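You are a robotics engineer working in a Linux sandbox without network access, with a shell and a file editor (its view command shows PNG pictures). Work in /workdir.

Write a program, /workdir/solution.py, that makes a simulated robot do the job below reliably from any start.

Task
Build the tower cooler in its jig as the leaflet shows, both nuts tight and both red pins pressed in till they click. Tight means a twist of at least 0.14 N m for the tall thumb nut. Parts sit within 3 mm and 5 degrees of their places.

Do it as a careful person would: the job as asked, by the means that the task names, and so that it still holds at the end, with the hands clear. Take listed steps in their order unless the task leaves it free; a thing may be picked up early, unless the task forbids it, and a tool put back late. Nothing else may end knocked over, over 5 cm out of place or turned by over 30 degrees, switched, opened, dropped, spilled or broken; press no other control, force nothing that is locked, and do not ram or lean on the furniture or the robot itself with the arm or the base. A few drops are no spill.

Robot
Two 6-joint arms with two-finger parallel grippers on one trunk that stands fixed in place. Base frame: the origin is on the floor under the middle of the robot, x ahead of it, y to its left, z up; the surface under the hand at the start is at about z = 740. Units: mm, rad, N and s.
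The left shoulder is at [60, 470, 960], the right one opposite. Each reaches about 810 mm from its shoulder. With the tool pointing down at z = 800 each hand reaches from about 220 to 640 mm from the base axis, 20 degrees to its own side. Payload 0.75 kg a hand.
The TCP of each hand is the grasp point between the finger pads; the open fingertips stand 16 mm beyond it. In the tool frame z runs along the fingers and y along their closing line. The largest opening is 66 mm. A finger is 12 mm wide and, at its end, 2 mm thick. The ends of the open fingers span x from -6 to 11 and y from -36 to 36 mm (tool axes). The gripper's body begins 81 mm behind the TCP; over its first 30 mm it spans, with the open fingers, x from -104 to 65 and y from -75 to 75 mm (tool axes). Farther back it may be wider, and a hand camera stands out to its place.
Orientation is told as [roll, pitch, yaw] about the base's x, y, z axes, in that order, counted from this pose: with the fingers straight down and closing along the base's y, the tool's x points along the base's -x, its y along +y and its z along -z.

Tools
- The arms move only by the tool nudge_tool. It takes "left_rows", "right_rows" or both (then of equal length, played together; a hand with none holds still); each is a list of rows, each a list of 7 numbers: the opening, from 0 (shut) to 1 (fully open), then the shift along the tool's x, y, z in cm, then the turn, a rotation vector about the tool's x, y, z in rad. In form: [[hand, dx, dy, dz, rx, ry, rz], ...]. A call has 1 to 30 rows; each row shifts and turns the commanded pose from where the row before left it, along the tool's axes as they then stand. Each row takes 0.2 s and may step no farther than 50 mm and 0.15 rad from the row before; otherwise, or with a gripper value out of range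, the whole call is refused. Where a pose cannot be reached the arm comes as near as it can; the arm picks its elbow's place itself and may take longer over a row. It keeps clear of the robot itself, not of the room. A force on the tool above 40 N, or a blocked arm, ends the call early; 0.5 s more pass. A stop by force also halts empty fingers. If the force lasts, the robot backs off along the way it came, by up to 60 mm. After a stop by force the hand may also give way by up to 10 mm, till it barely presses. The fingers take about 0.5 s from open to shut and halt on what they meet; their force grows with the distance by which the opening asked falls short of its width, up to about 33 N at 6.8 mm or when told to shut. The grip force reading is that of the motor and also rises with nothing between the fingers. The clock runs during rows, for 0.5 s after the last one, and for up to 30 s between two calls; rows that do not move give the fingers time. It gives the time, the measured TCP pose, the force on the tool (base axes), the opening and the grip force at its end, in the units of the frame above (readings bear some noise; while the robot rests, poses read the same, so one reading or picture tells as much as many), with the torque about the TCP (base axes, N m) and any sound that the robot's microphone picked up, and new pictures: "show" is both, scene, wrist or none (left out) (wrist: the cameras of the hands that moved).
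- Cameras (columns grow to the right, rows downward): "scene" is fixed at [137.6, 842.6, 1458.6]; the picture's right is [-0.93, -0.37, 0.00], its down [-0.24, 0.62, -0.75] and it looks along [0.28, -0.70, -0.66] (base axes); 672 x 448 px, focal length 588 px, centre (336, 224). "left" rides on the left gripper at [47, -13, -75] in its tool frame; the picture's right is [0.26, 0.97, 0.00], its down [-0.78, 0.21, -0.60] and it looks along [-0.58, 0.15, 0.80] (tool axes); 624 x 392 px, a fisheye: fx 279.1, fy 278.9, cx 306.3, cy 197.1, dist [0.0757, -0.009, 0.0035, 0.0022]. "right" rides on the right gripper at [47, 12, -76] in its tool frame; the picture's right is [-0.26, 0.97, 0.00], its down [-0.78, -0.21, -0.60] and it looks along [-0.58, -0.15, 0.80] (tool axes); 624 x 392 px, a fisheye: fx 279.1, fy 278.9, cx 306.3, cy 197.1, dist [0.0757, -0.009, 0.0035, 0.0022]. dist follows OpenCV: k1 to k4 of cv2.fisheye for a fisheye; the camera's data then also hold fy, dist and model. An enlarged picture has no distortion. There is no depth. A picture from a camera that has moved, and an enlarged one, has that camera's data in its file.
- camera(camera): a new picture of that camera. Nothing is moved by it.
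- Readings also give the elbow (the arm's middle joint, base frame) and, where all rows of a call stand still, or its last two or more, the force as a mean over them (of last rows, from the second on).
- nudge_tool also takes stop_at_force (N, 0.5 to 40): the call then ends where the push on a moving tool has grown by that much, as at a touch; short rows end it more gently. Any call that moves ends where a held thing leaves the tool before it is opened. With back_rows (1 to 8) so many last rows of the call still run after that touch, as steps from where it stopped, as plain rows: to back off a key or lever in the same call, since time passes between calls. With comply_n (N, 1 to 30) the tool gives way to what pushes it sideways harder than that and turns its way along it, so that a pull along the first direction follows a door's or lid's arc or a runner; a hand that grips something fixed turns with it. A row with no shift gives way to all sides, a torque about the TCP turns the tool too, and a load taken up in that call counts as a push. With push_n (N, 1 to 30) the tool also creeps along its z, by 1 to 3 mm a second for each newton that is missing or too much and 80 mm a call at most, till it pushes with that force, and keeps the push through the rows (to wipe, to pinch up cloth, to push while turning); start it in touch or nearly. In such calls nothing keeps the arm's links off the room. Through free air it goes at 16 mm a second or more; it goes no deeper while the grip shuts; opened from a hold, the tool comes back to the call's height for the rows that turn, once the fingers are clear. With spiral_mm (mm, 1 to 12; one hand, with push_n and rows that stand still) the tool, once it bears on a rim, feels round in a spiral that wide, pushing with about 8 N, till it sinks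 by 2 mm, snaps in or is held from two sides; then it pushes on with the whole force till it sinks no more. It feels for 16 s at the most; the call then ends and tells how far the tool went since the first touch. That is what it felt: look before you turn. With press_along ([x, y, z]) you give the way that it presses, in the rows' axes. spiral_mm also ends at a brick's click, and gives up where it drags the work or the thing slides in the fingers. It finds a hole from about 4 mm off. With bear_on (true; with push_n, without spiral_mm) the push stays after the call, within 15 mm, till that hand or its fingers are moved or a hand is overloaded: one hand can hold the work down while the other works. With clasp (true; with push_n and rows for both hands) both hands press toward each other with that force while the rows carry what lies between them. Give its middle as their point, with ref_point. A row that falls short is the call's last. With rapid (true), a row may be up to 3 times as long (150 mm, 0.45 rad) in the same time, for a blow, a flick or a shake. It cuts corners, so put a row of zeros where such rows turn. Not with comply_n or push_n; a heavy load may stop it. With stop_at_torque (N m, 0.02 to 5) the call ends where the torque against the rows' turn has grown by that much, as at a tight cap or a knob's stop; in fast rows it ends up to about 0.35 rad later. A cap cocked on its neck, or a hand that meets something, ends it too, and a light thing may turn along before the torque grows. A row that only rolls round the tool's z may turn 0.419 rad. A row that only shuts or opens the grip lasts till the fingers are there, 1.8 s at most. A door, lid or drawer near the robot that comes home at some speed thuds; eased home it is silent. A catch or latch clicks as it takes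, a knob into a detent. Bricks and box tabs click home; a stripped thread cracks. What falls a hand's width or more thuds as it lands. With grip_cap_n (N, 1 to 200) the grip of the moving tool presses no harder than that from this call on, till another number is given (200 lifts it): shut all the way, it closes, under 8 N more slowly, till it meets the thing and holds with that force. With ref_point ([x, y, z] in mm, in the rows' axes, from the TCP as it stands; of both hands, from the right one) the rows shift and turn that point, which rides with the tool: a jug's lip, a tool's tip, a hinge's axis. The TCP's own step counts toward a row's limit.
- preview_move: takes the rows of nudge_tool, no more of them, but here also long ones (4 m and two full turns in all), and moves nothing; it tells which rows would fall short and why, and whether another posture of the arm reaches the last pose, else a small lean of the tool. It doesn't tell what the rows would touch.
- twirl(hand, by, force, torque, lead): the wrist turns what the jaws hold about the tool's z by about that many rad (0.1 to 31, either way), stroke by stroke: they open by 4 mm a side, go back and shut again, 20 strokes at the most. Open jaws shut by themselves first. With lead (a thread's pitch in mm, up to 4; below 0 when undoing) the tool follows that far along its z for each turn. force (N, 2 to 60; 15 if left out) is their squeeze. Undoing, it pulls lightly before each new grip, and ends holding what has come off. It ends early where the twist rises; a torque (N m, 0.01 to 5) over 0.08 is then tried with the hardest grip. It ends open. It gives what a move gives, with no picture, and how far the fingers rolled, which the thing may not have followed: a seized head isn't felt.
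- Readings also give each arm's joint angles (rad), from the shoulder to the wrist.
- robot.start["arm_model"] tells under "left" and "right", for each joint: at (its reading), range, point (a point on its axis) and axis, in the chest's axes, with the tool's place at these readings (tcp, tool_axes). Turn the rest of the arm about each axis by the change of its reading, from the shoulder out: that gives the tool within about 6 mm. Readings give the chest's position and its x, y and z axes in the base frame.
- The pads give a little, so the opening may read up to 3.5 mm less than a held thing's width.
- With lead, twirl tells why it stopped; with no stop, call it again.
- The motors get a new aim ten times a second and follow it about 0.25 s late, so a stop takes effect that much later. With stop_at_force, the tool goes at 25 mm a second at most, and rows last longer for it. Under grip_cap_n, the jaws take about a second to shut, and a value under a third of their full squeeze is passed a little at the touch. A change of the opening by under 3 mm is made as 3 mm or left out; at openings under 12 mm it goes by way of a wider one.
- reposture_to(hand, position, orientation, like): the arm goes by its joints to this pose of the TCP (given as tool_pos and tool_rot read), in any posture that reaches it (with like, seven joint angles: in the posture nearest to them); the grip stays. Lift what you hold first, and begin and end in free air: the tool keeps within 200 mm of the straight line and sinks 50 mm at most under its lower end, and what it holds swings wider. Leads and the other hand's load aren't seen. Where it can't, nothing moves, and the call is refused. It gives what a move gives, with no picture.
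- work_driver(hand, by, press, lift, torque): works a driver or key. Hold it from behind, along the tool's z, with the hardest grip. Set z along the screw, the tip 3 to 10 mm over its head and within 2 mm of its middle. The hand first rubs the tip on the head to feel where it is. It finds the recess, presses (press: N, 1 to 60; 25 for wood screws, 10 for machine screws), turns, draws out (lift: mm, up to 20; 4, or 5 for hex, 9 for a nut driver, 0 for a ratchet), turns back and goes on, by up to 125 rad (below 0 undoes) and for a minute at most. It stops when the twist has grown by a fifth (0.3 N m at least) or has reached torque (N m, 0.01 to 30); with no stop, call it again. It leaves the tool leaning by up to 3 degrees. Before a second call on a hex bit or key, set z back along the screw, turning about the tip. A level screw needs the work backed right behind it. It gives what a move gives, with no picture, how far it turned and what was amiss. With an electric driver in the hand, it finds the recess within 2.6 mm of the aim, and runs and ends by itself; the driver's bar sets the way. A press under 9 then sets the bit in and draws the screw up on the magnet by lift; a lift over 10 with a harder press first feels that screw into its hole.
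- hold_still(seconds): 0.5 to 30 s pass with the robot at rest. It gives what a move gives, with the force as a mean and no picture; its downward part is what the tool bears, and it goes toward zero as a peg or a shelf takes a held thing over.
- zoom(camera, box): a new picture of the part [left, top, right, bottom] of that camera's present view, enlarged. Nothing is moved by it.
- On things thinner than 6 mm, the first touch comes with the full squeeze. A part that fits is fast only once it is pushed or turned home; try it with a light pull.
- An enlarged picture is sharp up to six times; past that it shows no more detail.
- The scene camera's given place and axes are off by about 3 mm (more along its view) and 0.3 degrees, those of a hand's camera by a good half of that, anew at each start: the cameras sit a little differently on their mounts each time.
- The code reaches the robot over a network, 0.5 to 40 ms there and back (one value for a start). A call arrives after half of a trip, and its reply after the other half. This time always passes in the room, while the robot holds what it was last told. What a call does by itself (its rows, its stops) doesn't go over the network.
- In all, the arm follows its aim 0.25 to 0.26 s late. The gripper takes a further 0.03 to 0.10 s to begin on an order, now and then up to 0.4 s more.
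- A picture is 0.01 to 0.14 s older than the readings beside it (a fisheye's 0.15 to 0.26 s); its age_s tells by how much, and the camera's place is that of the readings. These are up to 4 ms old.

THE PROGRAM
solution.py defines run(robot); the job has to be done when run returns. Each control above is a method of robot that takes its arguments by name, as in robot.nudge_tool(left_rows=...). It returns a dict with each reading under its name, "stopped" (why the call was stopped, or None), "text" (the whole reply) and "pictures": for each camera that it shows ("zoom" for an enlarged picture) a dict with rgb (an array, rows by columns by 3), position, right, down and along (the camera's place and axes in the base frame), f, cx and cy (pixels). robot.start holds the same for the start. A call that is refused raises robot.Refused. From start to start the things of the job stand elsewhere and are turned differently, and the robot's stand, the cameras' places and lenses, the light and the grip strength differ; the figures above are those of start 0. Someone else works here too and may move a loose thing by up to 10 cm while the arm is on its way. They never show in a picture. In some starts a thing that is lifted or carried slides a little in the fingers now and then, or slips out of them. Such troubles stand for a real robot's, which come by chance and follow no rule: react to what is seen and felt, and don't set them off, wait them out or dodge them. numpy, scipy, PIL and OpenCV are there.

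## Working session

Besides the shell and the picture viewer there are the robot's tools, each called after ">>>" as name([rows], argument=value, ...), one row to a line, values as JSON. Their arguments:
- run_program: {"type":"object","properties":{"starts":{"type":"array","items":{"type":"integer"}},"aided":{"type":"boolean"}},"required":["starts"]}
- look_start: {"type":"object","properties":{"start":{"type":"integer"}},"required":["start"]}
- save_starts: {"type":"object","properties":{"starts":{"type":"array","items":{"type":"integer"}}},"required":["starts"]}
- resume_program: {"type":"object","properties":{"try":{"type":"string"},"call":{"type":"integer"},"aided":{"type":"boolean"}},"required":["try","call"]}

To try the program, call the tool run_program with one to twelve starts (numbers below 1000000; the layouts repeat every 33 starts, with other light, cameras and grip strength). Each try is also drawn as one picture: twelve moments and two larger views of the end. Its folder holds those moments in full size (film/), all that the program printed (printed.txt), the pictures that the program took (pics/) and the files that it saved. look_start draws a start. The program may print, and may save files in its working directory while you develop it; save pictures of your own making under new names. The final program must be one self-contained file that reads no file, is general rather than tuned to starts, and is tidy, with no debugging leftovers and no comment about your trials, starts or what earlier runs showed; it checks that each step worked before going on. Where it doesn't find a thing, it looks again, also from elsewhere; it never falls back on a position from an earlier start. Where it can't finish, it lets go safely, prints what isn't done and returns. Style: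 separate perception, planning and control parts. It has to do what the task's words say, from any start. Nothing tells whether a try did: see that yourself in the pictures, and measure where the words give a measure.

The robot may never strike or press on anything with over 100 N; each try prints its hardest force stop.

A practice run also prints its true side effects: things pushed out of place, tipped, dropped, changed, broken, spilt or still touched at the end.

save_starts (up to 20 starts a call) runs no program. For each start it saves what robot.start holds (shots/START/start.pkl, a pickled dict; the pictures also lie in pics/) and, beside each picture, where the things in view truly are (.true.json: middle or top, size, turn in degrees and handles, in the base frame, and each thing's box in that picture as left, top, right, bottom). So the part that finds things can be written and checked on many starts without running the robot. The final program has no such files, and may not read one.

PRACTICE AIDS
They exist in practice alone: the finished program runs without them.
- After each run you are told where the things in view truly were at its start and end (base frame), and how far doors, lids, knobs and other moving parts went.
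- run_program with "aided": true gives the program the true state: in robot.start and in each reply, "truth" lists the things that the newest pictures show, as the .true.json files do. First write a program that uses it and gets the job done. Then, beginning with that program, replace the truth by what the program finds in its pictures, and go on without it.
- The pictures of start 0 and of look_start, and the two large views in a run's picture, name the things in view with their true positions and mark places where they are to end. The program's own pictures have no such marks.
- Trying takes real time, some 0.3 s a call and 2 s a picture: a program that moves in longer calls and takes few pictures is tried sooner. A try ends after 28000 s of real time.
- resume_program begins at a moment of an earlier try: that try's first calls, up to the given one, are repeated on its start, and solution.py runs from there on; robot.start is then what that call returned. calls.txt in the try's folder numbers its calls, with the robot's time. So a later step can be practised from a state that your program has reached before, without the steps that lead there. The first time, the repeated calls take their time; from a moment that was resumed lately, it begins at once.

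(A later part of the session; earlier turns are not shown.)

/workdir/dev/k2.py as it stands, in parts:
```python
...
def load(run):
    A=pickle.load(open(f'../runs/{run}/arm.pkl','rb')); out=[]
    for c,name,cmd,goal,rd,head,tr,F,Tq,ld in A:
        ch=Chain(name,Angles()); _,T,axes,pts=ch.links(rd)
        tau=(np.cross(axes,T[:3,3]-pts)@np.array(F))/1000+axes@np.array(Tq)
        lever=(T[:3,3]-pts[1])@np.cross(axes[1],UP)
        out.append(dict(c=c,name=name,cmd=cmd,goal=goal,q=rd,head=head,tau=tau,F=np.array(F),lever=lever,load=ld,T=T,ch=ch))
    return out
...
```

```bash
cd /workdir; cat src/e_x_find.py
```

```text
# =====================================================================================
# Perception: finding things whose place is not known
# =====================================================================================

class Colours:
    """Sorts a view's pixels by comparing them with the blue of the bare table."""

    def __init__(self, view):
        r, g, b = np.moveaxis(np.log(cv2.GaussianBlur(view.rgb.astype(np.float32), (0, 0), 1.1) + 10), 2, 0)
        blue, green = b - r, g - r
        bluish = (green > 0.25 * blue) & (green < 0.9 * blue + 0.03)
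        likely = bluish & (blue > 0.17) & (b > np.log(70))
        hue, light = (np.median(blue[likely]), np.median(b[likely])) if likely.mean() > 0.02 else (0.45, np.log(160))
        self.light = np.maximum(r, b) - light
        self.warmth = -blue
        self.red = (green < -0.45) & (b - g > 0.4 * green)
        self.tab = (blue > hue + 0.4) & (b - g > 0.36) & (self.light > -0.9)
        self.bare = bluish & (blue > 0.36 * hue) & (self.light > -1.25) & ~self.tab
        self.dark = (self.light < -0.3) & ~self.bare
        self.glare = r > np.log(255)
        self.white = 0.03 + 0.35 * (0.5 - hue)
        self.copper, self.black = (self.warmth > self.white + 0.4) & ~self.red, self.dark & (self.light < -0.8)

    def suit(self, kind, at):
        """Whether the pixels have the colours of this kind of thing."""
        red, dark, warm = self.red[at].mean(), self.dark[at].mean(), (self.warmth[at] > self.white + 0.25).mean()
        if kind is PIN:
            return red > 0.35
        if kind is FAN:
            return dark > 0.2 and self.tab[at].mean() > 0.015
        if kind in (RACK, BLOCK):
            return dark > 0.35 and warm < (0.7 if kind is RACK else 0.4)
        if kind in PLATES:
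            return True
        if kind in (BASE, PIPE):
            return warm > 0.1 or self.glare[at].mean() > 0.3
        return red < 0.2 and warm < 0.2 and dark < 0.6


def silhouette(view, shape, T, grow=0, mask=None):
    """The pixels that the shape covers; T is its pose in the camera's axes."""
    mask = np.zeros(view.rgb.shape[:2], np.uint8) if mask is None else mask
    for corners in shape.hulls:
        seen = carry(T, corners)
        if seen[:, 2].max() > 5:
            outline = cv2.convexHull(np.clip(view.pixels(seen), -2e4, 2e4).round().astype(np.int32))
            cv2.fillConvexPoly(mask, outline, 1)
            if grow:
                cv2.polylines(mask, [outline], True, 1, 2 * grow)
    return mask


def swell(mask, pixels):
    return cv2.dilate(mask, cv2.getStructuringElement(cv2.MORPH_ELLIPSE, (2 * pixels + 1,) * 2))


class Finder:
    """Explains what is not bare table in a view by the shapes of the things that are missing."""

    def __init__(self, world, view):
        self.world, self.view, self.colours = world, view, Colours(view)
        self.fingers = np.zeros(view.rgb.shape[:2], np.uint8)
        for shape, T, _ in view.screens:
            silhouette(view, shape, T, 8, self.fingers)
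        bare = cv2.morphologyEx(self.colours.bare.astype(np.uint8) & ~self.fingers, cv2.MORPH_OPEN, np.ones((9, 9)))
        _, labels, stats, _ = cv2.connectedComponentsWithStats(bare)
        self.open_table = bare & (stats[labels, cv2.CC_STAT_AREA] > 4000)
        self.table, self.tried = np.zeros_like(bare), []
        if self.open_table.any():
            cv2.fillConvexPoly(self.table, cv2.convexHull(cv2.findNonZero(self.open_table)), 1)

    def explained(self, apart=None, kinds=FIXTURES + PARTS):
        mask = self.fingers.copy()
        for thing in self.world.things:
            if thing is not apart and thing.kind in kinds and (thing.parent is self.view.hand or not isinstance(thing.parent, Hand)):
                silhouette(self.view, thing.shape, self.world.expect(self.view, thing)[0], 4, mask)
        return mask

    def unexplained(self, kind=None):
        """The pixels that show neither the table nor a known thing, or that have the kind's colour where they should not."""
        colours = self.colours
        found = ~colours.bare & (self.explained() == 0)
        for tint, kinds in ((colours.red, (PIN,)), (colours.copper, (BASE, PIPE, COPPER_PACK)), (colours.black, (FAN, COVER, RACK, BLOCK))):
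            if kind in kinds:
                found |= tint & (self.explained(kinds=(*kinds, LEAFLET)) == 0)
        return found & (self.table > 0)

    def blobs(self, mask):
        """Each patch of the mask: its pixels and its area in square mm."""
        view, rest = self.view, cv2.morphologyEx(mask.astype(np.uint8), cv2.MORPH_OPEN, np.ones((4, 4)))
        count, labels = cv2.connectedComponents(swell(rest, 3))
        found = []
        for label in range(1, count):
            uv = np.argwhere((labels == label) & (rest > 0))[:, ::-1]
            ray = np.r_[(uv.mean(0) - view.centre) / view.f, 1]
            away = norm(view.on_level(uv.mean(0), TABLE + 10) - view.at[:3, 3])
            area = len(uv) * (away / view.f) ** 2 / norm(ray) ** 3
            if area > 60 and away < 800:
                found.append((uv, area))
        return sorted(found, key=lambda blob: -blob[1])

    def riddles(self, kind):
        """Where on the table something shows that may be of this kind, and how large it is."""
        return [(self.view.on_level(uv.mean(0), TABLE + 8), area) for uv, area in self.blobs(self.unexplained(kind))
                if (self.colours.suit(kind, tuple(uv.T[::-1])) if kind is PIN else area > 150)]

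    def judge(self, kind, T, fit, known):
        """How well a fit does by its edges, by what it covers and by what lies around it."""
        view, colours = self.view, self.colours
        inside = silhouette(view, kind.shape, T)
        shown = (inside > 0) & (known == 0)
        if shown.sum() < max(0.5 * inside.sum(), 30) or view.inside(view.pixels(carry(T, kind.shape.cloud))).mean() < 0.8:
            return 0.0
        around = (swell(inside, 8) > swell(inside, 3)) & (known == 0) & (self.table > 0)
        filled = 1 - colours.bare[shown].mean()
        alone = colours.bare[around].mean() if around.any() else 0.0
        if not colours.suit(kind, shown):
            return 0.0
        return fit.score * min(1.0, filled / 0.7) ** 2 * min(1.0, 0.6 + 0.5 * alone)

    def slid(self, shape, rest, spot, yaw, reach):
        """Slide the shape, turned by yaw, over the table; `reach` counts in the shape's radii."""
        view = self.view
        size = shape.radius * view.f / max(carry(inv(view.at), spot)[2], 50)
        W = pose(rot_z(yaw), spot - rot_z(yaw) @ carry(rest, shape.middle)) @ rest
        _, at, normals = edge_samples(view, shape, inv(view.at) @ W, count=90)
        if len(at) < 12:
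            return -1.0, spot, yaw, W
        slide, score = slide_match(view, at, normals, np.clip(reach * size, 6, 140), 2 if size < 45 else 4 if size < 120 else 8)
        moved = view.on_level(view.project(spot) + slide, spot[2])
        return score, moved, yaw, shift(*(moved - spot)) @ W

    def guesses(self, kind, rest, uv):
        """The most promising poses of the kind on the patch."""
        shape, upright = kind.shape, abs(rest[2, 2]) > 0.99
        turns = 1 if kind.round and upright else 24 // len(kind.twins) if upright else 24
        points = self.view.on_level(uv[::7], TABLE + carry(rest, shape.middle)[2])
        spot = (np.percentile(points, 10, axis=0) + np.percentile(points, 90, axis=0)) / 2
        reach = max(0.45, 0.5 * np.ptp(points, axis=0).max() / shape.radius - 0.5)
        coarse = [self.slid(shape, rest, spot, rad(15) * k, reach) for k in range(turns)]
        fine = [max((self.slid(shape, rest, at, yaw + rad(more), 0.15) for more in (-5, 0, 5)), key=lambda g: g[0])
                for _, at, yaw, _ in sorted(coarse, key=lambda g: -g[0])[:4]]
        fine.sort(key=lambda g: -g[0])
        return [W for score, _, _, W in fine[:3] if score > max(0.75 * fine[0][0], 0)]

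    def best_on(self, uv, area, kinds, known, fallen):
        """The best explanation of a patch: its merit, the kind, its guessed pose and the fit."""
        view, best = self.view, (0.0, None, None, None)
        patch = np.zeros(known.shape, bool)
        patch[uv[:, 1], uv[:, 0]] = True
        for kind in kinds:
            if not 0.12 < area / kind.shape.radius ** 2 < 8:
                continue
            for rest in kind.rests if fallen else kind.rests[:1]:
                for W in self.guesses(kind, rest, uv):
                    T = inv(view.at) @ W
                    doubt = self.world.camera_doubt(view, T) + on_table(W, 4, 8)
                    others = self.world.in_front(view, kind.shape, T)
                    fit, reach = Fit(T), max(6, 0.15 * kind.shape.radius * view.f / T[2, 3])
                    for _ in range(3 if kind is JIG else 1):
                        fit = fit_edges(view, kind.shape, fit.T, doubt, others, reach)
                    merit = self.judge(kind, fit.T, fit, known)
                    covered = silhouette(view, kind.shape, fit.T, 3)[patch].mean()
                    merit *= min(1.0, 0.45 + 0.7 * covered)
                    if merit > best[0]:
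                        best = merit, kind, W, fit
        return best

    def search(self, wanted, fallen=False):
        """Go through the patches not yet tried, the largest first, and yield the best match of each."""
        while wanted():
            self.world.aim_view(self.view)
            known = self.explained()
            fresh = [(uv, area) for uv, area in self.blobs(self.unexplained()) if not any(
                norm(uv.mean(0) - at) < 6 and 0.8 < area / size < 1.25 and set(wanted()) <= kinds
                for at, size, kinds in self.tried)]
            if not fresh:
                return
            uv, area = fresh[0]
            self.tried.append((uv.mean(0), area, set(wanted())))
            merit, kind, W, fit = self.best_on(uv, area, wanted(), known, fallen)
            if kind and merit > 0.15: debug('blob', uv.mean(0).round(), round(area), kind, round(merit, 2), round(fit.score, 2), W[:2, 3].round())
            if merit > (0.55 if kind is JIG else 0.5 if kind in PLATES else 0.33):
                yield merit, kind, W, fit

    def shown(self, shape, W, apart=None):
        """The pixels that the shape would cover and nothing else explains; None if too little of it would show."""
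        self.world.aim_view(self.view)
        T = inv(self.view.at) @ W
        seen = carry(T, shape.cloud[::5])
        if seen[:, 2].min() < 30 or self.view.inside(self.view.pixels(seen)).mean() < 0.7:
            return None
        inside = silhouette(self.view, shape, T) > 0
        shown = inside & (self.explained(apart) == 0)
        return shown if shown.sum() > max(0.5 * inside.sum(), 30) else None

    def bareness(self, shape, W, apart=None):
        """How much of what the shape would cover shows bare table; None if too little of it would show."""
        shown = self.shown(shape, W, apart)
        return None if shown is None else self.colours.bare[shown].mean()

    def note_tint(self, thing):
        shown, colours = self.shown(thing.shape, thing.T, thing), self.colours
        if shown is not None:
            thing.tints.append((np.median(colours.light[shown]), np.percentile(colours.warmth[shown], 70) - colours.white))

    def afresh(self, thing, fallen=False):
        """The first match of the thing's kind as if the thing were not known: its pose on the table and the fit."""
        self.world.things.remove(thing)
        match = next(self.search(lambda: [thing.kind], fallen), None)
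        self.world.things.append(thing)
        return match[2:] if match else (None, None)

    def rejoin(self, thing):
        """Find a known thing that a badly known camera shows far from where it is expected."""
        world, view, fit = self.world, self.view, self.afresh(thing)[1]
        if fit:
            expected = world.expect(view, thing)[0]
            start = min((fit.T @ twin for twin in thing.kind.twins), key=lambda T: norm(gap(expected, T)[3:]))
            world.accept(view, thing, world.match(view, thing, start=start, most=6))
        return fit is not None

    def reconsider(self, thing, known):
        """From afar, small parts look much the same either way round. If this view shows
        the thing lying otherwise than in the known fit, enter that; gives whether it does."""
        W, fit = self.afresh(thing, True)
        debug("second opinion", round(known.score, 2), fit and (round(fit.score, 2), np.degrees(np.arccos(min(fit.T[:3, 2] @ known.T[:3, 2], 1))).round(), round(norm(fit.T[:3, 3] - known.T[:3, 3]))))
        if fit is None or fit.score < known.score + 0.03 or fit.T[:3, 2] @ known.T[:3, 2] > np.cos(rad(25)):
            return False
        self.world.accept(self.view, self.world.put(thing, W, on_table(W, 50, 30)), fit)
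        return True


PIPE_IN_SLOT = spread((0.7, 0.4, 0.2), (0.4, 1.2, 1.0))


def add_missing(world, finders, kinds, fallen=False):
    """Add the missing things of these kinds: clear matches at once, then the best of the doubtful ones.

    Every plate is first taken for an aluminium pack."""
    def wanted():
        groups = [PLATES if kind in PLATES else (kind,) for kind in kinds if kind not in (COPPER_PACK, COVER)]
        return [group[len(group) // 2] for group in groups if sum(kind.count - len(world.all(kind)) for kind in group) > 0]

    def add(finder, kind, W, fit):
        thing = world.put(Thing(kind, W), W, on_table(W, 50, 30))
        world.accept(finder.view, thing, fit)
        if kind is RACK:
            for x in RACK_PLACES:
                world.put(Thing(PIPE, pose()), shift(x, 0, 4), PIPE_IN_SLOT, thing)
        for other in finders:
            if other is not finder and other.bareness(kind.shape, thing.T, thing) is not None:
                world.observe(other.view, thing, 0.5)

    def stands(finder, kind, W):
        if kind not in wanted() or finder.bareness(kind.shape, W) is None:
            return False
        return all((other.bareness(kind.shape, W) or 0) < 0.8 for other in finders)

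    doubtful = []
    while True:
        for finder in finders:
            for merit, *match in finder.search(wanted, fallen):
                if merit > 0.6:
                    add(finder, *match)
                else:
                    doubtful.append((merit, finder, *match))
        doubtful.sort(key=lambda entry: entry[0])
        while doubtful and not stands(*doubtful[-1][1:4]):
            doubtful.pop()
        if not doubtful:
            return
        add(*doubtful.pop()[1:])


def sort_plates(world, finders):
    """Tell the loose plates apart by their colours in all views so far: in a single one, they may glare or be shaded."""
    looks = {COPPER_PACK: (-0.1, 0.4), ALUMINIUM_PACK: (0, -0.05), COVER: (-1, 0)}
    loose = [thing for thing in world.things if thing.kind in PLATES and thing.parent is None]
    kinds = [kind for kind in PLATES for _ in range(kind.count - sum(thing not in loose for thing in world.all(kind)))]
    costs = np.zeros((len(loose), len(kinds)))
    for thing, row in zip(loose, costs):
        for finder in finders:
            finder.note_tint(thing)
        light, warmth = np.transpose(thing.tints or [looks[thing.kind]])
        look = np.array([np.clip(light, -1, 0).mean(), min(warmth.max(), 0.4)])
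        row[:] = [norm((look - looks[kind]) * (1, 2.5)) ** 2 for kind in kinds]
    for thing, index in zip(loose, linear_sum_assignment(costs)[1]):
        if thing.kind is not kinds[index]: debug("plate", thing.T[:2, 3].round(), thing.kind, "->", kinds[index], np.round(thing.tints, 1).tolist())
        thing.kind = kinds[index]


def add_pipes_in_rack(world, finders):
    """Add the missing pipes that a view shows in the rack's free slots."""
    for rack, x, finder in itertools.product(world.all(RACK), RACK_PLACES, finders):
        taken = [pipe.where()[:3, 3] for pipe in world.all(PIPE)]
        if len(taken) < PIPE.count and all(norm(place - carry(rack.T, (x, 0, 4))) > 15 for place in taken):
            pipe = world.put(Thing(PIPE, pose()), shift(x, 0, 4), PIPE_IN_SLOT, rack)
            fit = world.observe(finder.view, pipe, 0.5)
            if fit.score < 0.5 or fit.samples < 100:
                world.forget(pipe)


class TableMap:
    """A chart of where the bare table has been seen, and where something else."""

    CELL, CORNER, SIZE = 5.0, np.array([100.0, -900.0]), (190, 360)

    def __init__(self):
        self.bare, self.seen, self.inland = np.zeros(self.SIZE, bool), np.zeros(self.SIZE, bool), np.zeros(self.SIZE)
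        self.points = np.dstack([*(np.indices(self.SIZE) * self.CELL + self.CORNER[:, None, None]), np.full(self.SIZE, TABLE)])

    def add(self, finder):
        view = finder.view
        seen = carry(inv(view.at), self.points)
        uv = view.pixels(seen)
        shown = view.inside(uv) & (seen[..., 2] > 50) & (view.at[2, 3] - TABLE > 0.5 * np.linalg.norm(seen, axis=2))
        col, row = uv[shown].round().astype(int).T
        self.bare[shown] |= finder.open_table[row, col] > 0
        self.seen[shown] |= finder.fingers[row, col] == 0
        self.find_rim()

    def find_rim(self):
        """Work out for each cell how far it lies inside the table's rim."""
        top = np.zeros(self.SIZE, np.uint8)
        bare = cv2.morphologyEx(self.bare.astype(np.uint8), cv2.MORPH_OPEN, np.ones((7, 7)))
        if bare.any():
            cv2.fillConvexPoly(top, cv2.convexHull(cv2.findNonZero(bare)), 1)
        self.inland = cv2.distanceTransform(top, cv2.DIST_L2, 3) * self.CELL

    def cells(self, points):
        return tuple(np.clip(((points[..., :2] - self.CORNER) / self.CELL).round().astype(int), 0, np.array(self.SIZE) - 1).T)

    def carries(self, points):
        """Whether the points lie well inside the table's rim."""
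        return self.inland[self.cells(points)].min() > 14

    def leaflet(self):
        """The pose of a wide board's foot, with bare table before and beside it, or None."""
        chart = (self.bare * 1.0 - (self.seen & ~self.bare)).astype(np.float32)
        x, y = np.indices((61, 121)) * self.CELL - np.array([150.0, 300.0])[:, None, None]
        best = 0.0, None
        for yaw in rad(np.arange(-30, 31, 1.5)):
            behind, beside = x * np.cos(yaw) + y * np.sin(yaw), np.abs(y * np.cos(yaw) - x * np.sin(yaw))
            board = (behind > 0) & (behind < 50) & (beside < 211)
            mask = (((behind > -30) & (behind < 25) & (beside < 250) & ~board) * 1.0 - board).astype(np.float32)
            score = cv2.filter2D(chart, -1, mask, borderType=cv2.BORDER_CONSTANT) / np.abs(mask).sum()
            cell = np.unravel_index(score.argmax(), self.SIZE)
            if score[cell] > best[0]:
                best = score[cell], pose(rot_z(yaw), self.points[cell])
        debug('leaflet', best[0])
        return best[1] if best[0] > 0.7 else None
```

```bash
cd /workdir; cat src/d_edges.py src/e_xx_fallen.py
```

```text
# =====================================================================================
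# Perception: fitting shapes to the edges of a picture
# =====================================================================================

class View:
    """A pinhole picture. `at` is where its camera is thought to be, in the base frame."""

    BINS = 8

    def __init__(self, picture, at):
        self.rgb = picture["rgb"]
        self.f, self.centre = picture["f"], np.array([picture["cx"], picture["cy"]]) - 0.5
        self.size = np.array(self.rgb.shape[1::-1])
        self.at = at
        self.screens = []
        self.tone = cv2.GaussianBlur(np.sqrt((self.rgb.astype(np.float32) + 6) / 261), (0, 0), 0.8)
        self._maps = {}

    def pixels(self, points):
        """Where points, given in the camera's axes, show."""
        return points[..., :2] / np.maximum(points[..., 2:], 1.0) * self.f + self.centre

    def project(self, points):
        return self.pixels(carry(inv(self.at), points))

    def inside(self, uv, border=3):
        return ((uv > border) & (uv < self.size - 1 - border)).all(-1)

    def on_level(self, uv, z):
        """The point at height z that shows at the pixel."""
        ray = np.insert((np.asarray(uv, float) - self.centre) / self.f, 2, 1.0, axis=-1) @ self.at[:3, :3].T
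        return self.at[:3, 3] + ray * (z - self.at[2, 3]) / np.minimum(ray[..., 2:], -0.05)

    def edge_maps(self, scale):
        """For each edge direction, how clearly such an edge passes near each coarse pixel."""
        if scale not in self._maps:
            tone = cv2.resize(self.tone, None, fx=1 / scale, fy=1 / scale, interpolation=cv2.INTER_AREA)
            gx, gy = (cv2.Sobel(tone, cv2.CV_32F, *d, scale=1 / 8) for d in ((1, 0), (0, 1)))
            c, s = (gx * gx - gy * gy).sum(2), 2 * (gx * gy).sum(2)
            power = np.hypot(c, s) + 1e-9
            clear = power / (power + 0.035 ** 2)
            maps = []
            for a in np.arange(self.BINS) * 2 * np.pi / self.BINS:
                agree = np.maximum((c * np.float32(np.cos(a)) + s * np.float32(np.sin(a))) / power, 0)
                response = cv2.GaussianBlur(clear * agree ** 3, (0, 0), 0.8)
                maps.append(response - 0.6 * cv2.GaussianBlur(response, (0, 0), 4))
            self._maps[scale] = np.array(maps)
        return self._maps[scale]


def edge_samples(view, shape, T, others=(), count=500, pitch=3.0):
    """Points on the shape's visible outline (its own axes), their pixels and the edge normals.

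    T is the shape's pose in the camera's axes; `others` lists (shape, pose, margin) in those axes."""
    eye = inv(T)[:3, 3]
    pieces = shape.outline(eye)
    ends = carry(T, pieces)
    length = np.linalg.norm(np.diff(view.pixels(ends), axis=1)[:, 0], axis=1)
    length = np.minimum(length, 1500) * (ends[..., 2].min(1) > 15)
    total = np.cumsum(length)
    marks = np.arange(0.5, total[-1], max(pitch, total[-1] / (3 * count)))
    index = np.searchsorted(total, marks)
    t = 1 - (total[index] - marks) / length[index]
    along = pieces[index, 1] - pieces[index, 0]
    points = pieces[index, 0] + t[:, None] * along
    seen = carry(T, points)
    uv = view.pixels(seen)
    keep = np.flatnonzero(view.inside(uv))
    keep = keep[~shape.hides(eye, points[keep])]
    for other, U, margin in (*view.screens, *others):
        if len(keep):
            back = inv(U)
            keep = keep[~other.hides(back[:3, 3], carry(back, seen[keep]), margin)]
    if len(keep) > count:
        keep = keep[np.linspace(0, len(keep) - 1, count).astype(int)]
    tangent = unit(view.pixels(carry(T, points[keep] + 0.01 * unit(along[keep]))) - uv[keep])
    return points[keep], uv[keep], tangent[:, ::-1] * (1, -1)


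def edge_peaks(view, uv, normals, reach, most=4):
    """The offsets and strengths of the clearest edges across each sample."""
    offsets = np.arange(-reach - 2, reach + 3, dtype=float)
    profile = 0
    for side in (-1.3, 0, 1.3):
        at = (uv + side * normals[:, ::-1] * (1, -1))[:, None] + offsets[:, None] * normals[:, None]
        profile = profile + cv2.remap(view.tone, at.astype(np.float32), None, cv2.INTER_LINEAR,
                                      borderMode=cv2.BORDER_REPLICATE)
    slope = np.linalg.norm(profile[:, 2:] - profile[:, :-2], axis=2) / 6
    before, here, after = slope[:, :-2], slope[:, 1:-1], slope[:, 2:]
    strength = np.where((here > before) & (here >= after), here, 0)
    place = offsets[2:-2] + np.clip(0.5 * (before - after) / np.minimum(before - 2 * here + after, -1e-6), -.5, .5)
    best = np.argsort(-strength, axis=1)[:, :most]
    strength = np.take_along_axis(strength, best, 1) ** 2
    return np.take_along_axis(place, best, 1), strength / (strength + 0.02 ** 2)


def edge_slopes(view, T, points, normals):
    """How far each sample moves across its edge for a small step of the shape."""
    seen = carry(T, points)
    g = np.c_[normals, -(normals * seen[:, :2]).sum(1) / seen[:, 2]] * view.f / seen[:, 2:] @ T[:3, :3]
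    return np.c_[g, np.cross(points, g)]


class Fit:
    """A fitted pose in the camera's axes, what the picture tells of it, and how well it matches."""

    def __init__(self, T, info=None, score=0.0, samples=0):
        self.T, self.score, self.samples = T, score, samples
        self.info = np.zeros((6, 6)) if info is None else info


def fit_edges(view, shape, T, doubt, others=(), reach=8, prior=None):
    """Move the shape from T, within the covariance `doubt`, till its outline lies on the picture's edges."""
    prior = T if prior is None else prior
    pull = np.linalg.inv(doubt)
    for window in [r for r in (24, 12, 6) if r < 1.5 * reach] + [3]:
        points, uv, normals = edge_samples(view, shape, T, others)
        if len(points) < 12:
            return Fit(T)
        place, strength = edge_peaks(view, uv, normals, window + 1)
        for sigma in window * np.array([0.6, 0.45, 0.33, 0.25, 0.25]):
            moved = ((view.pixels(carry(T, points)) - uv) * normals).sum(1)
            miss = place - moved[:, None]
            weight = strength * np.exp(-0.5 * (miss / sigma) ** 2)
            share = weight / (weight.sum(1, keepdims=True) + 0.15)
            J = edge_slopes(view, T, points, normals)
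            trust = min(1.0, 60 / len(points)) / max(sigma, 0.75) ** 2
            info = J.T @ (J * share.sum(1)[:, None]) * trust
            push = J.T @ (share * miss).sum(1) * trust
            T = T @ step(np.linalg.solve(info + pull, push - pull @ gap(prior, T)))
    return Fit(T, info, float((strength * np.exp(-0.5 * (miss / 1.1) ** 2)).max(1).mean()), len(points))


def bins_of(normals):
    return np.round(np.arctan2(normals[:, 1], normals[:, 0]) * View.BINS / np.pi).astype(int) % View.BINS


class Slider:
    """Slides samples over coarse maps, by up to `reach` pixels."""

    def __init__(self, maps, scale, reach):
        self.scale, self.reach = scale, int(np.ceil(reach / scale))
        wide = np.pad(maps, ((0, 0), *[(2 * self.reach + 1,) * 2] * 2))
        self.windows = np.lib.stride_tricks.sliding_window_view(wide, (2 * self.reach + 1,) * 2, (1, 2))

    def best(self, uv, layers):
        """The best shift of the samples, each on its layer of the maps, and its score."""
        xy = np.clip(np.round((uv + 0.5) / self.scale - 0.5).astype(int) + self.reach + 1, 0, np.array(self.windows.shape[2:0:-1]) - 1)
        total = self.windows[layers, xy[:, 1], xy[:, 0]].sum(0)
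        row, col = divmod(int(total.argmax()), len(total))
        return np.array([col - self.reach, row - self.reach]) * self.scale, float(total[row, col]) / len(uv)


def slide_match(view, uv, normals, reach, scale):
    return Slider(view.edge_maps(scale), scale, reach).best(uv, bins_of(normals))


def seek(view, shape, T, doubt, others=(), start=None, most=200):
    """Find the shape within the covariance about T: coarsely first, up to `most` pixels from the start."""
    start = T if start is None else start
    points, uv, normals = edge_samples(view, shape, start, others, 200)
    if len(points) < 12:
        return Fit(T)
    J = edge_slopes(view, start, points, normals)
    reach = min(3 * np.sqrt(np.percentile(np.einsum("ij,jk,ik->i", J, doubt, J), 90)), most)
    if reach > 8:
        slide, _ = slide_match(view, uv, normals, reach, 2 if reach < 30 else 4)
        weight = 20 / len(points)
        start = start @ step(np.linalg.solve(weight * J.T @ J + np.linalg.inv(doubt), weight * J.T @ (normals @ slide)))
    return fit_edges(view, shape, start, doubt, others, min(reach, 12), T)


# =====================================================================================
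# Perception: finding a part that has fallen, whichever way it lies
# =====================================================================================

def sides_of(kind, apart=rad(10)):
    """Directions in the kind's axes, about so far apart, from which it does not look the same."""
    z, turn = np.linspace(0.999, -0.05 if kind in PACKS else -0.999, 2000), 2.39996 * np.arange(2000)
    sides, taken = [], np.zeros((0, 3))
    for way in np.c_[np.sqrt(1 - z * z) * np.cos(turn), np.sqrt(1 - z * z) * np.sin(turn), z]:
        if (taken @ way).max(initial=-1) < np.cos(0.9 * apart):
            sides.append(way)
            taken = np.r_[taken, kind.twins[:, :3, :3] @ way]
    return sides


class Clues:
    """The edges and patches in a view that the known things do not explain."""

    def __init__(self, world, view):
        self.finder, self.view, self.at = Finder(world, view), view, view.at
        self.things = [(thing.shape, inv(view.at) @ thing.where(), -1.0) for thing in world.things if not isinstance(thing.parent, Hand)]
        old = np.zeros((View.BINS, *(view.size[::-1] // 2)), np.uint8)
        for shape, T, _ in self.things:
            _, uv, normals = edge_samples(view, shape, T, world.in_front(view, shape, T), 3000, 2.0)
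            old[self.cells(uv, normals)] = 1
        self.old = np.array([swell(layer, 1) for layer in old | np.roll(old, 1, 0) | np.roll(old, -1, 0)])

    @staticmethod
    def cells(uv, normals):
        return bins_of(normals), (uv[:, 1] / 2).astype(int), (uv[:, 0] / 2).astype(int)

    def maps(self, kind, scale):
        """The coarse edge maps without the known edges, and as a last layer where the kind may be."""
        edges = self.view.edge_maps(scale)

        def coarse(image):
            return cv2.resize(image.astype(np.float32), edges.shape[:0:-1], interpolation=cv2.INTER_AREA)

        new = [np.minimum(layer, layer * (1 - 0.8 * coarse(swell(old, scale // 4)))) for layer, old in zip(edges, self.old)]
        return np.array(new + [0.25 * coarse(np.where(self.finder.colours.bare, -1, self.finder.unexplained(kind)))])

    def guesses(self, kind, spot, heights, reach):
        """The best poses, in the base frame, of the kind with its middle near the spot at one of these heights."""
        view, shape, found = self.view, kind.shape, []
        ray = carry(inv(self.at), spot)
        pixels = view.f / ray[2]
        scale = int(np.clip(shape.radius * pixels / 18, 2, 6))
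        slider, toward = Slider(self.maps(kind, scale), scale, reach * pixels), np.c_[(*across(unit(-ray)), unit(-ray))]
        rolls = toward @ ROLLS[::2, :3, :3] @ toward.T
        middles = ray * ((self.at[2, 3] - np.array(heights)) / (self.at[2, 3] - spot[2]))[:, None]
        body = np.array([hull.mean(0) for hull in shape.hulls] + list(shape.cloud[::len(shape.cloud) // 24]))
        for side in sides_of(kind):
            R = toward @ np.c_[(*across(side), side)].T
            T = pose(R, ray - R @ shape.middle)
            points, uv, normals = edge_samples(Lens(view), shape, T, count=90)
            extent = len(np.unique((view.pixels(carry(T, shape.cloud)) / pixels / 12).round() @ (1, 1000))) ** 0.3
            points, angles = (np.r_[points, body] - shape.middle) @ R.T, np.arctan2(*normals.T[::-1])
            for index, roll in enumerate(rolls):
                turned = angles - rad(10) * index
                layers = np.r_[bins_of(np.c_[np.cos(turned), np.sin(turned)]), np.full(len(body), View.BINS)]
                for middle in middles:
                    slide, score = slider.best(view.pixels(points @ roll.T + middle), layers)
                    found.append((score * extent, roll @ R, middle, slide))
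        found.sort(key=lambda guess: -guess[0])
        poses = []
        for _, R, middle, slide in found[:1500]:
            moved = view.on_level(view.pixels(middle) + slide, carry(self.at, middle)[2])
            R = rot_vec(np.cross(unit(middle), unit(carry(inv(self.at), moved)))) @ R
            W = pose(self.at[:3, :3] @ R, moved) @ shift(*-shape.middle)
            if len(poses) < 30 and not any(alike(kind, W, other, 12, rad(18)) for other in poses):
                poses.append(W)
        return poses

    def judge(self, kind, W):
        """How much of the part's outline the view shows at W, and how well; known edges count for little."""
        view, colours, T = self.view, self.finder.colours, inv(self.at) @ W
        whole = len(edge_samples(Lens(view), kind.shape, T, count=3000)[0])
        _, uv, normals = edge_samples(view, kind.shape, T, self.things, 3000)
        inside = silhouette(view, kind.shape, T) > self.finder.fingers
        if len(uv) < 20 or not inside.any():
            return 0.0, 0.0
        place, strength = edge_peaks(view, uv, normals, 4)
        weight = 1 - 0.8 * self.old[self.cells(uv, normals)]
        match = np.average((strength * np.exp(-0.5 * (place / 1.2) ** 2)).max(1), weights=weight)
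        filled = min(1.0, (1 - colours.bare[inside].mean()) / 0.7) ** 2
        return weight.sum() / whole, match * filled * (1.0 if colours.suit(kind, inside) else 0.6)

    def novelty(self, kind, W):
        """How much of what the part would cover at W has no other explanation."""
        inside = silhouette(self.view, kind.shape, inv(self.at) @ W) > 0
        return self.finder.unexplained(kind)[inside].sum() / max(inside.sum(), 1)


class Lens:
    """A view's camera alone, with no rim to its picture and nothing in its way."""

    def __init__(self, view):
        self.pixels, self.screens = view.pixels, []

    def inside(self, uv):
        return np.ones(len(uv), bool)


def alike(kind, A, B, shift_mm, turn):
    """Whether two poses of the kind are about the same."""
    near = norm(carry(A, kind.shape.middle) - carry(B, kind.shape.middle)) < shift_mm
    return near and np.einsum("ijk,jk->i", (A @ kind.twins)[:, :3, :3], B[:3, :3]).max() > 1 + 2 * np.cos(turn)


def about_middle(shape, shift_mm, turn_deg):
    """The covariance of a shape that may shift, and turn about its middle."""
    axes = adjoint(shift(*shape.middle))
    return axes @ spread(shift_mm, turn_deg) @ axes.T


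def laid_flat(kind, W):
    """The pose W brought down on the table in the nearest of the kind's rests."""
    rest = kind.nearest_rest(W)
    tipped, middle = W[:3, :3] @ rest[2, :3], kind.shape.middle
    R = rot_vec(unit(np.cross(tipped, UP)) * np.arccos(np.clip(tipped[2], -1, 1))) @ W[:3, :3]
    return pose(R, (*carry(W, middle)[:2], TABLE + carry(rest, middle)[2])) @ shift(*-middle)


def fit_in_views(clues, kind, W, flat):
    """Fit the kind in one view after the other, each time within what the views before have left open."""
    poses, doubt = {}, on_table(laid_flat(kind, W), 5, 6) if flat else about_middle(kind.shape, 6, 8)
    for clue in clues + clues[:1]:
        W, play = laid_flat(kind, W) if flat else W, about_middle(kind.shape, 1.2, 0.3 if flat else 0.7)
        fit = seek(clue.view, kind.shape, inv(clue.at) @ W, doubt + play, clue.things, most=40 if poses else 10)
        W = poses[clue] = clue.at @ fit.T
        doubt = doubt if flat else np.linalg.inv(np.linalg.inv(doubt + play) + fit.info)
    return poses


def find_fallen(world, clues, kind, spot, reach):
    """The best match for the kind near the spot, flat on the table or leaning on other things: its merit, pose and doubt."""
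    room, shape = Room(world), kind.shape

    def weighed(order, W, flat):
        poses = fit_in_views(order, kind, W, flat)
        shown, match = np.transpose([clue.judge(kind, poses[clue]) for clue in clues])
        fitted = poses[clues[shown.argmax()]]
        W = laid_flat(kind, fitted) if flat else fitted
        apart, below = room.distance(shape, W, 12, 20), carry(W, shape.corners)[:, 2].min() - TABLE
        adrift = max(min(apart, below) - 3, -2 * apart - 4, -below - 3, abs(fitted[2] @ (*shape.middle, 1) - W[2] @ (*shape.middle, 1)) - 2, 0)
        merit = np.average(np.sqrt(match), weights=shown + 1e-6) ** 2 * min(shown.mean() / 0.7, 1) ** 0.5 * np.exp(-(adrift / 6) ** 2)
        if flat:
            return merit, W, on_table(W, 3, 3), order
        return merit * (0.97 if apart < 5 else 0.8), W, about_middle(shape, 2.5, 3), order

    found = []
    for order in (clues[first:] + clues[:first] for first in range(len(clues))):
        view, at = order[0].view, order[0].at
        for W in order[0].guesses(kind, spot, np.arange(TABLE + 12, room.top(spot, reach) + 35, 22), reach):
            found.append(weighed(order, at @ fit_edges(view, shape, inv(at) @ W, about_middle(shape, 6, 8), reach=12).T, False))
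    found.sort(key=lambda entry: -entry[0])
    found += [weighed(order, W, True) for _, W, _, order in found[:10]]
    merit, W, doubt, _ = max(found, key=lambda entry: entry[0], default=(0.0, pose(), None, None))
    return merit * (1 + 0.8 * np.mean([clue.novelty(kind, W) for clue in clues])), W, doubt
```

```bash
cd /workdir; ls shots | tr '\n' ' '; awk 'length>120' src/*.py | grep -v "debug" | wc -l; python3 -c "import black" ; python3 -c "import pyflakes"; python3 -c "import pycodestyle"; cat dev/ed.py; cat dev/names.py; df -h /workdir | tail -1; du -sh runs
```

```text
0 1 10 11 12 13 14 15 16 17 18 19 2 3 4 5 6 7 8 9 72
def _p(path):
    return '/workdir/src/'+path+('' if path.endswith('.py') else '.py')
def sub(path, old, new):
    p=_p(path); s=open(p).read()
    assert s.count(old)==1,(s.count(old),old[:70]); open(p,'w').write(s.replace(old,new))
def cut(path, start, end, new):
    """Replace from `start` up to (not including) `end`; end=None means to the end of the file."""
    p=_p(path); s=open(p).read()
    assert s.count(start)==1,(s.count(start),start); a=s.index(start); b=len(s) if end is None else s.index(end,a+1)
    open(p,'w').write(s[:a]+new+s[b:])
"""names.py file: undefined globals, unused globals and attributes that are never defined or never used"""
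import ast,sys,builtins,symtable,re,collections
src=open(sys.argv[1] if len(sys.argv)>1 else '/workdir/solution.py').read(); top=symtable.symtable(src,'s','exec')
defined={s.get_name() for s in top.get_symbols() if s.is_assigned() or s.is_imported() or s.is_namespace()}|set(dir(builtins))
def walk(t):
    for s in t.get_symbols():
        if s.is_global() and s.is_referenced() and s.get_name() not in defined: print('undefined',s.get_name(),'in',t.get_name())
    for c in t.get_children(): walk(c)
walk(top)
words=collections.Counter(re.findall(r'\w+',src)); tree=ast.parse(src)
names={n.name for n in ast.walk(tree) if isinstance(n,(ast.FunctionDef,ast.ClassDef))}|{n.attr for n in ast.walk(tree) if isinstance(n,ast.Attribute) and isinstance(n.ctx,ast.Store)}|{n.id for n in ast.walk(tree) if isinstance(n,ast.Name) and isinstance(n.ctx,ast.Store)}
print('once:',sorted(n for n in names if words[n]==1))
own={'self','arm','hand','world','tower','scout','planner','handler','thing','seat','chain','room','table','view','job','move','grip','kind'}
print('attr?',sorted({n.attr for n in ast.walk(tree) if isinstance(n,ast.Attribute) and n.attr not in names and (getattr(n.value,'id',None) in own or getattr(n.value,'attr',None) in own)}))
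/dev/vda        252G   11G   72G  13% /
8.5G	runsTraceback (most recent call last):
  File "<string>", line 1, in <module>
    import black
ModuleNotFoundError: No module named 'black'
Traceback (most recent call last):
  File "<string>", line 1, in <module>
    import pyflakes
ModuleNotFoundError: No module named 'pyflakes'
Traceback (most recent call last):
  File "<string>", line 1, in <module>
    import pycodestyle
ModuleNotFoundError: No module named 'pycodestyle'
```

View /workdir/v/leaf.png

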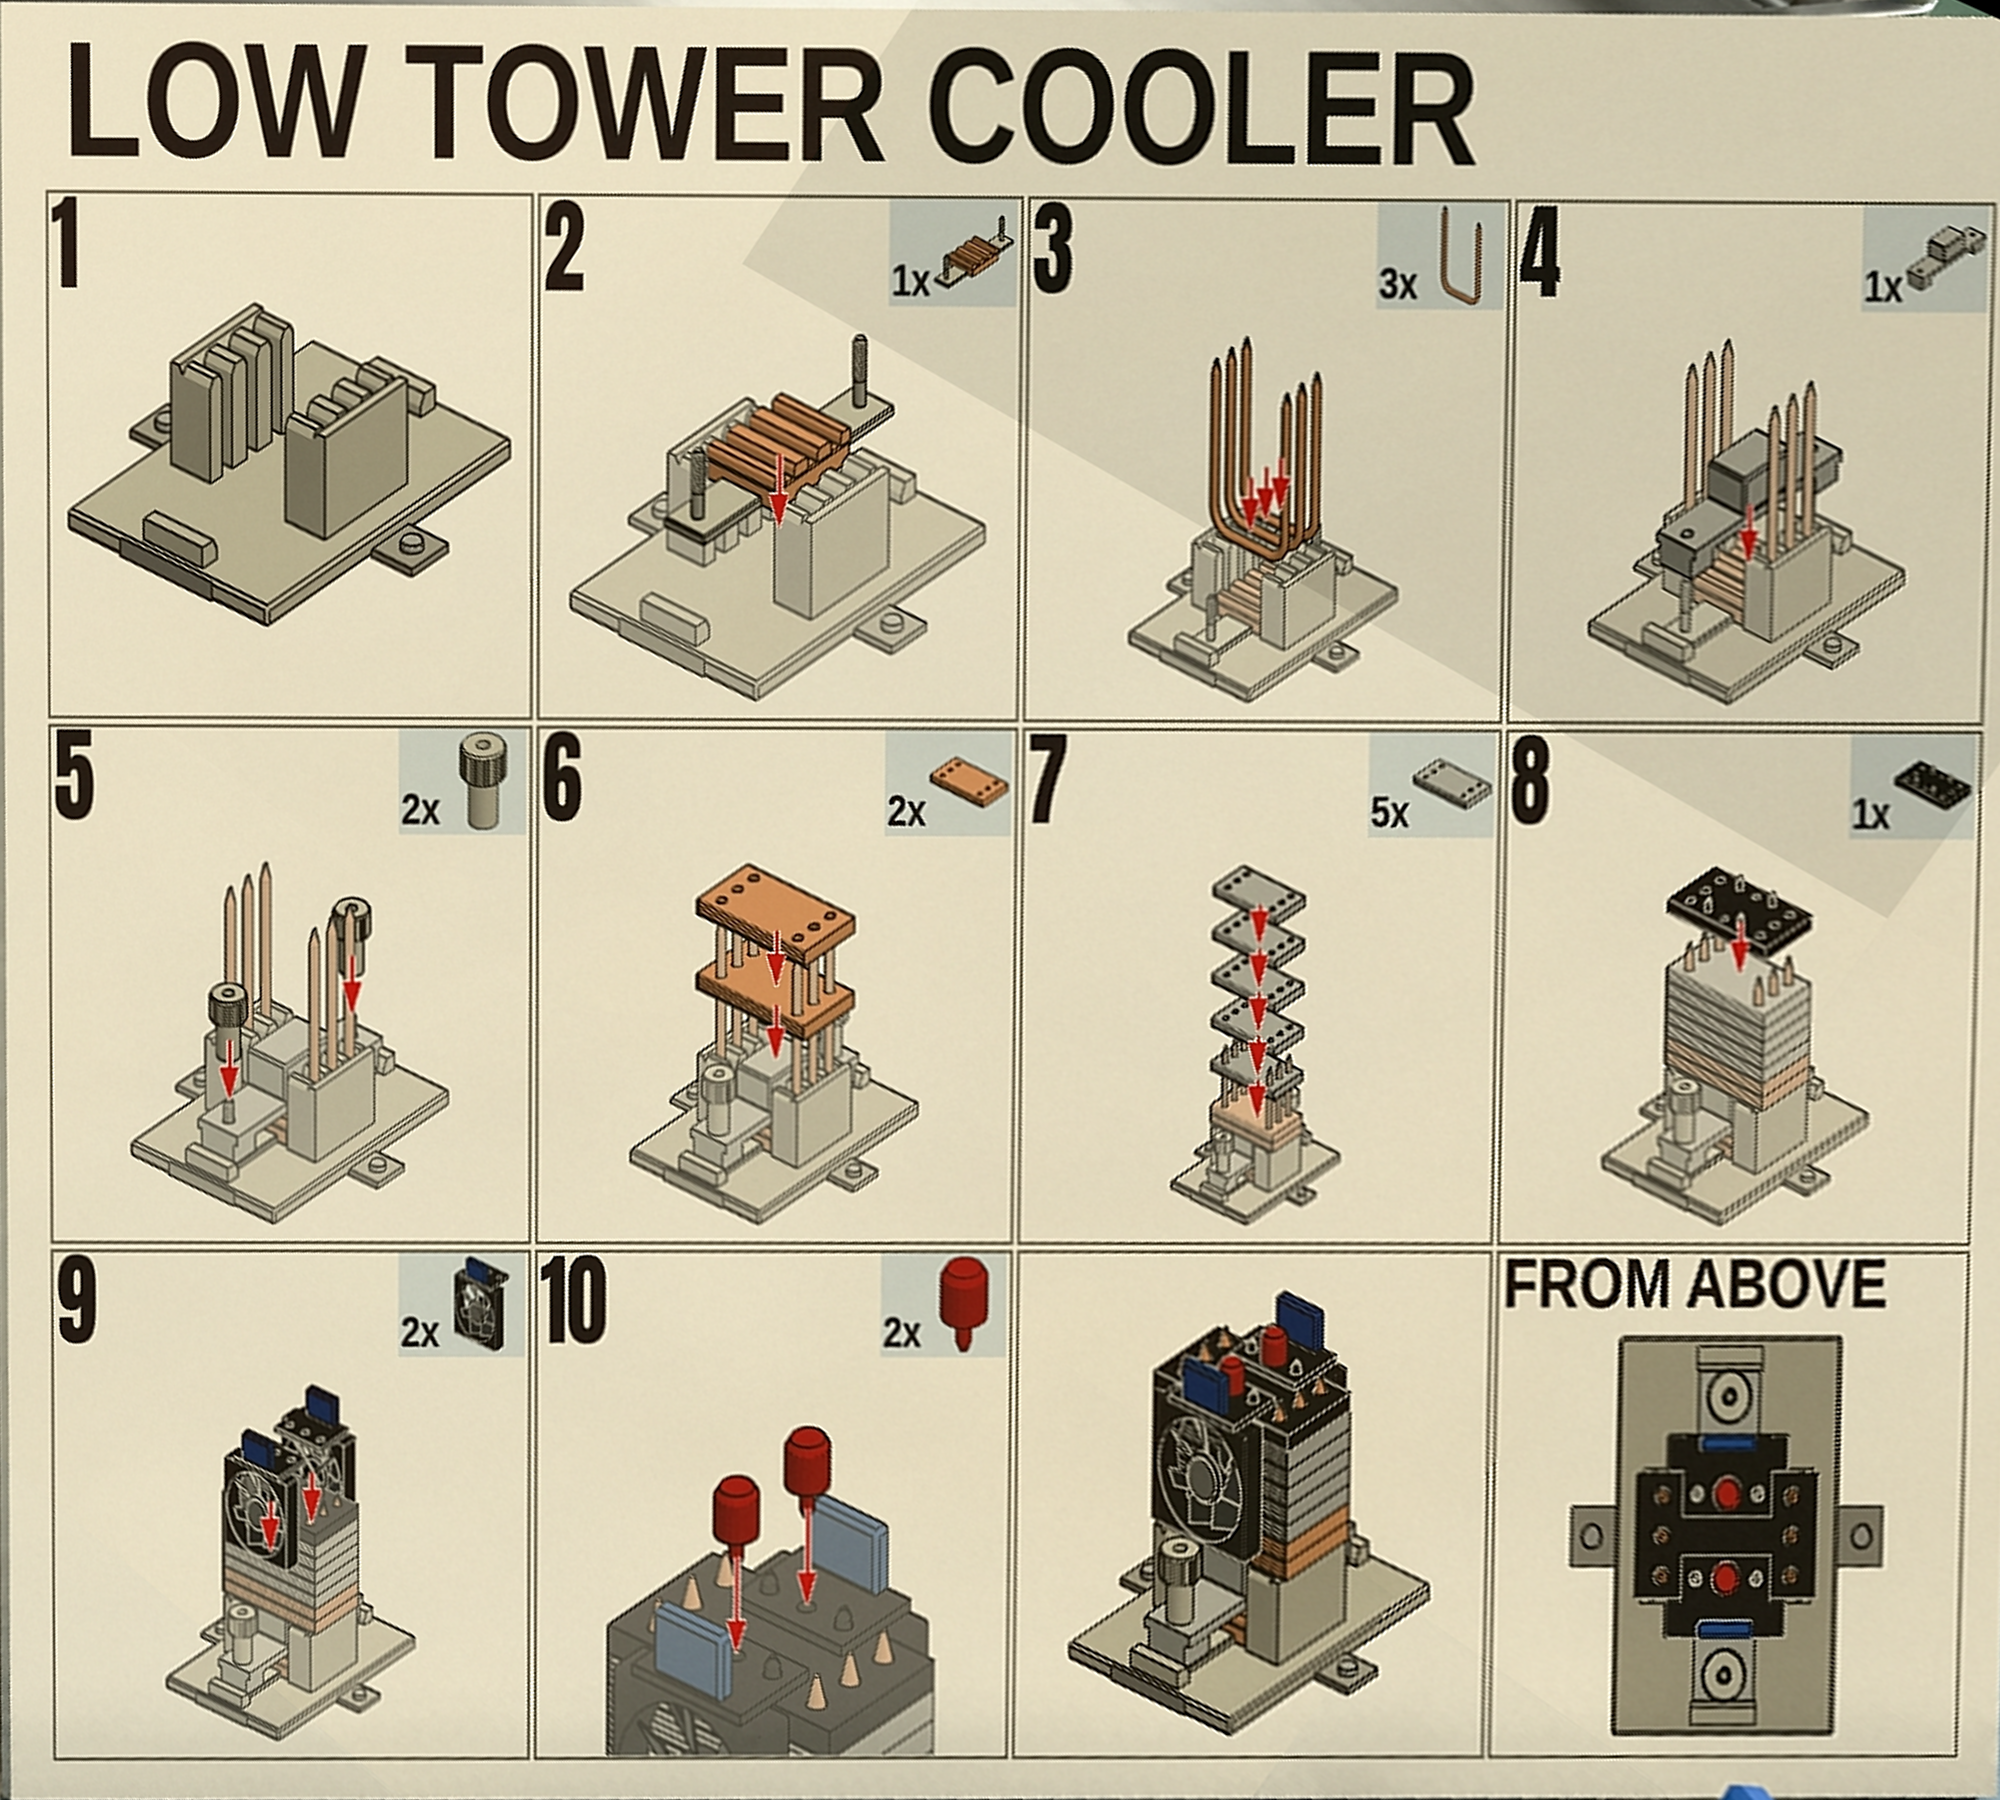

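```bash
cd /workdir; python3 - <<'E'
import pickle,json,glob,cv2,numpy as np
tiles=[]
for s in list(range(20))+[72]:
    st=pickle.load(open(f'shots/{s}/start.pkl','rb'))
    tj=[f for f in glob.glob(f'shots/{s}/**/*scene*.true.json',recursive=True)]
    t=json.load(open(tj[0]))
    things=t if isinstance(t,list) else t.get('things',t)
    if s==0: print(str(things)[:600])
    im=st['pictures']['scene']['rgb']
    tiles.append(im)
cv2.imwrite('v/m.png',np.vstack([np.hstack(tiles[i:i+2]) for i in (0,2)])[...,::-1])
E
```

```text
[{'name': 'grooved base', 'centre': [383.0, -172.0, 755.0], 'size': [40.0, 132.0, 31.0], 'yaw': -176.0, 'tilt': 0, 'foot_top_z': [740.0, 771.0], 'box': [390, 129, 416, 173]}, {'name': 'u-shaped heat pipe', 'centre': [493.0, -150.0, 799.0], 'size': [72.0, 6.0, 109.0], 'yaw': -90.0, 'tilt': 1, 'foot_top_z': [744.0, 853.0], 'box': [345, 96, 360, 147]}, {'name': 'u-shaped heat pipe', 'centre': [531.0, -150.0, 799.0], 'size': [72.0, 6.0, 109.0], 'yaw': -90.0, 'tilt': 1, 'foot_top_z': [744.0, 853.0], 'box': [327, 92, 342, 141]}, {'name': 'u-shaped heat pipe', 'centre': [567.0, -150.0, 799.0], 'size'Traceback (most recent call last):
  File "<stdin>", line 4, in <module>
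FileNotFoundError: [Errno 2] No such file or directory: 'shots/72/start.pkl'
```

View /workdir/v/m.png

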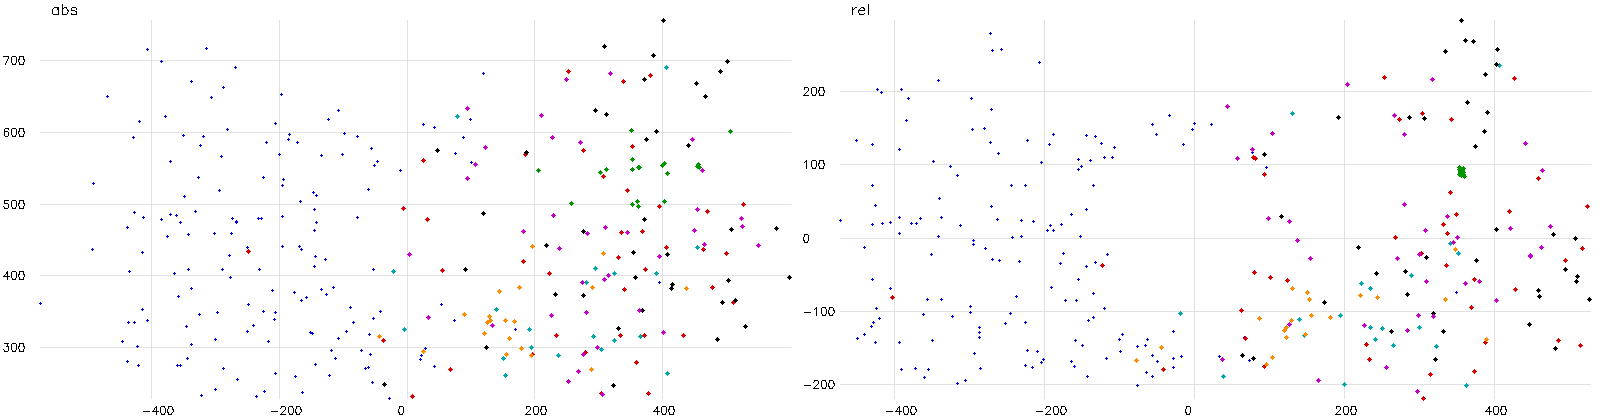

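```bash
cd /workdir; python3 - <<'E'
import pickle,json,glob,cv2,numpy as np
tiles=[]
for s in list(range(20)):
    st=pickle.load(open(f'shots/{s}/start.pkl','rb'))
    im=st['pictures']['scene']['rgb']
    tiles.append(cv2.resize(im[:260,:330],None,fx=1.1,fy=1.1,interpolation=cv2.INTER_CUBIC))
cv2.imwrite('v/m.png',np.vstack([np.hstack(tiles[i:i+5]) for i in range(0,20,5)])[...,::-1])
E
```

```text
(no output)
```

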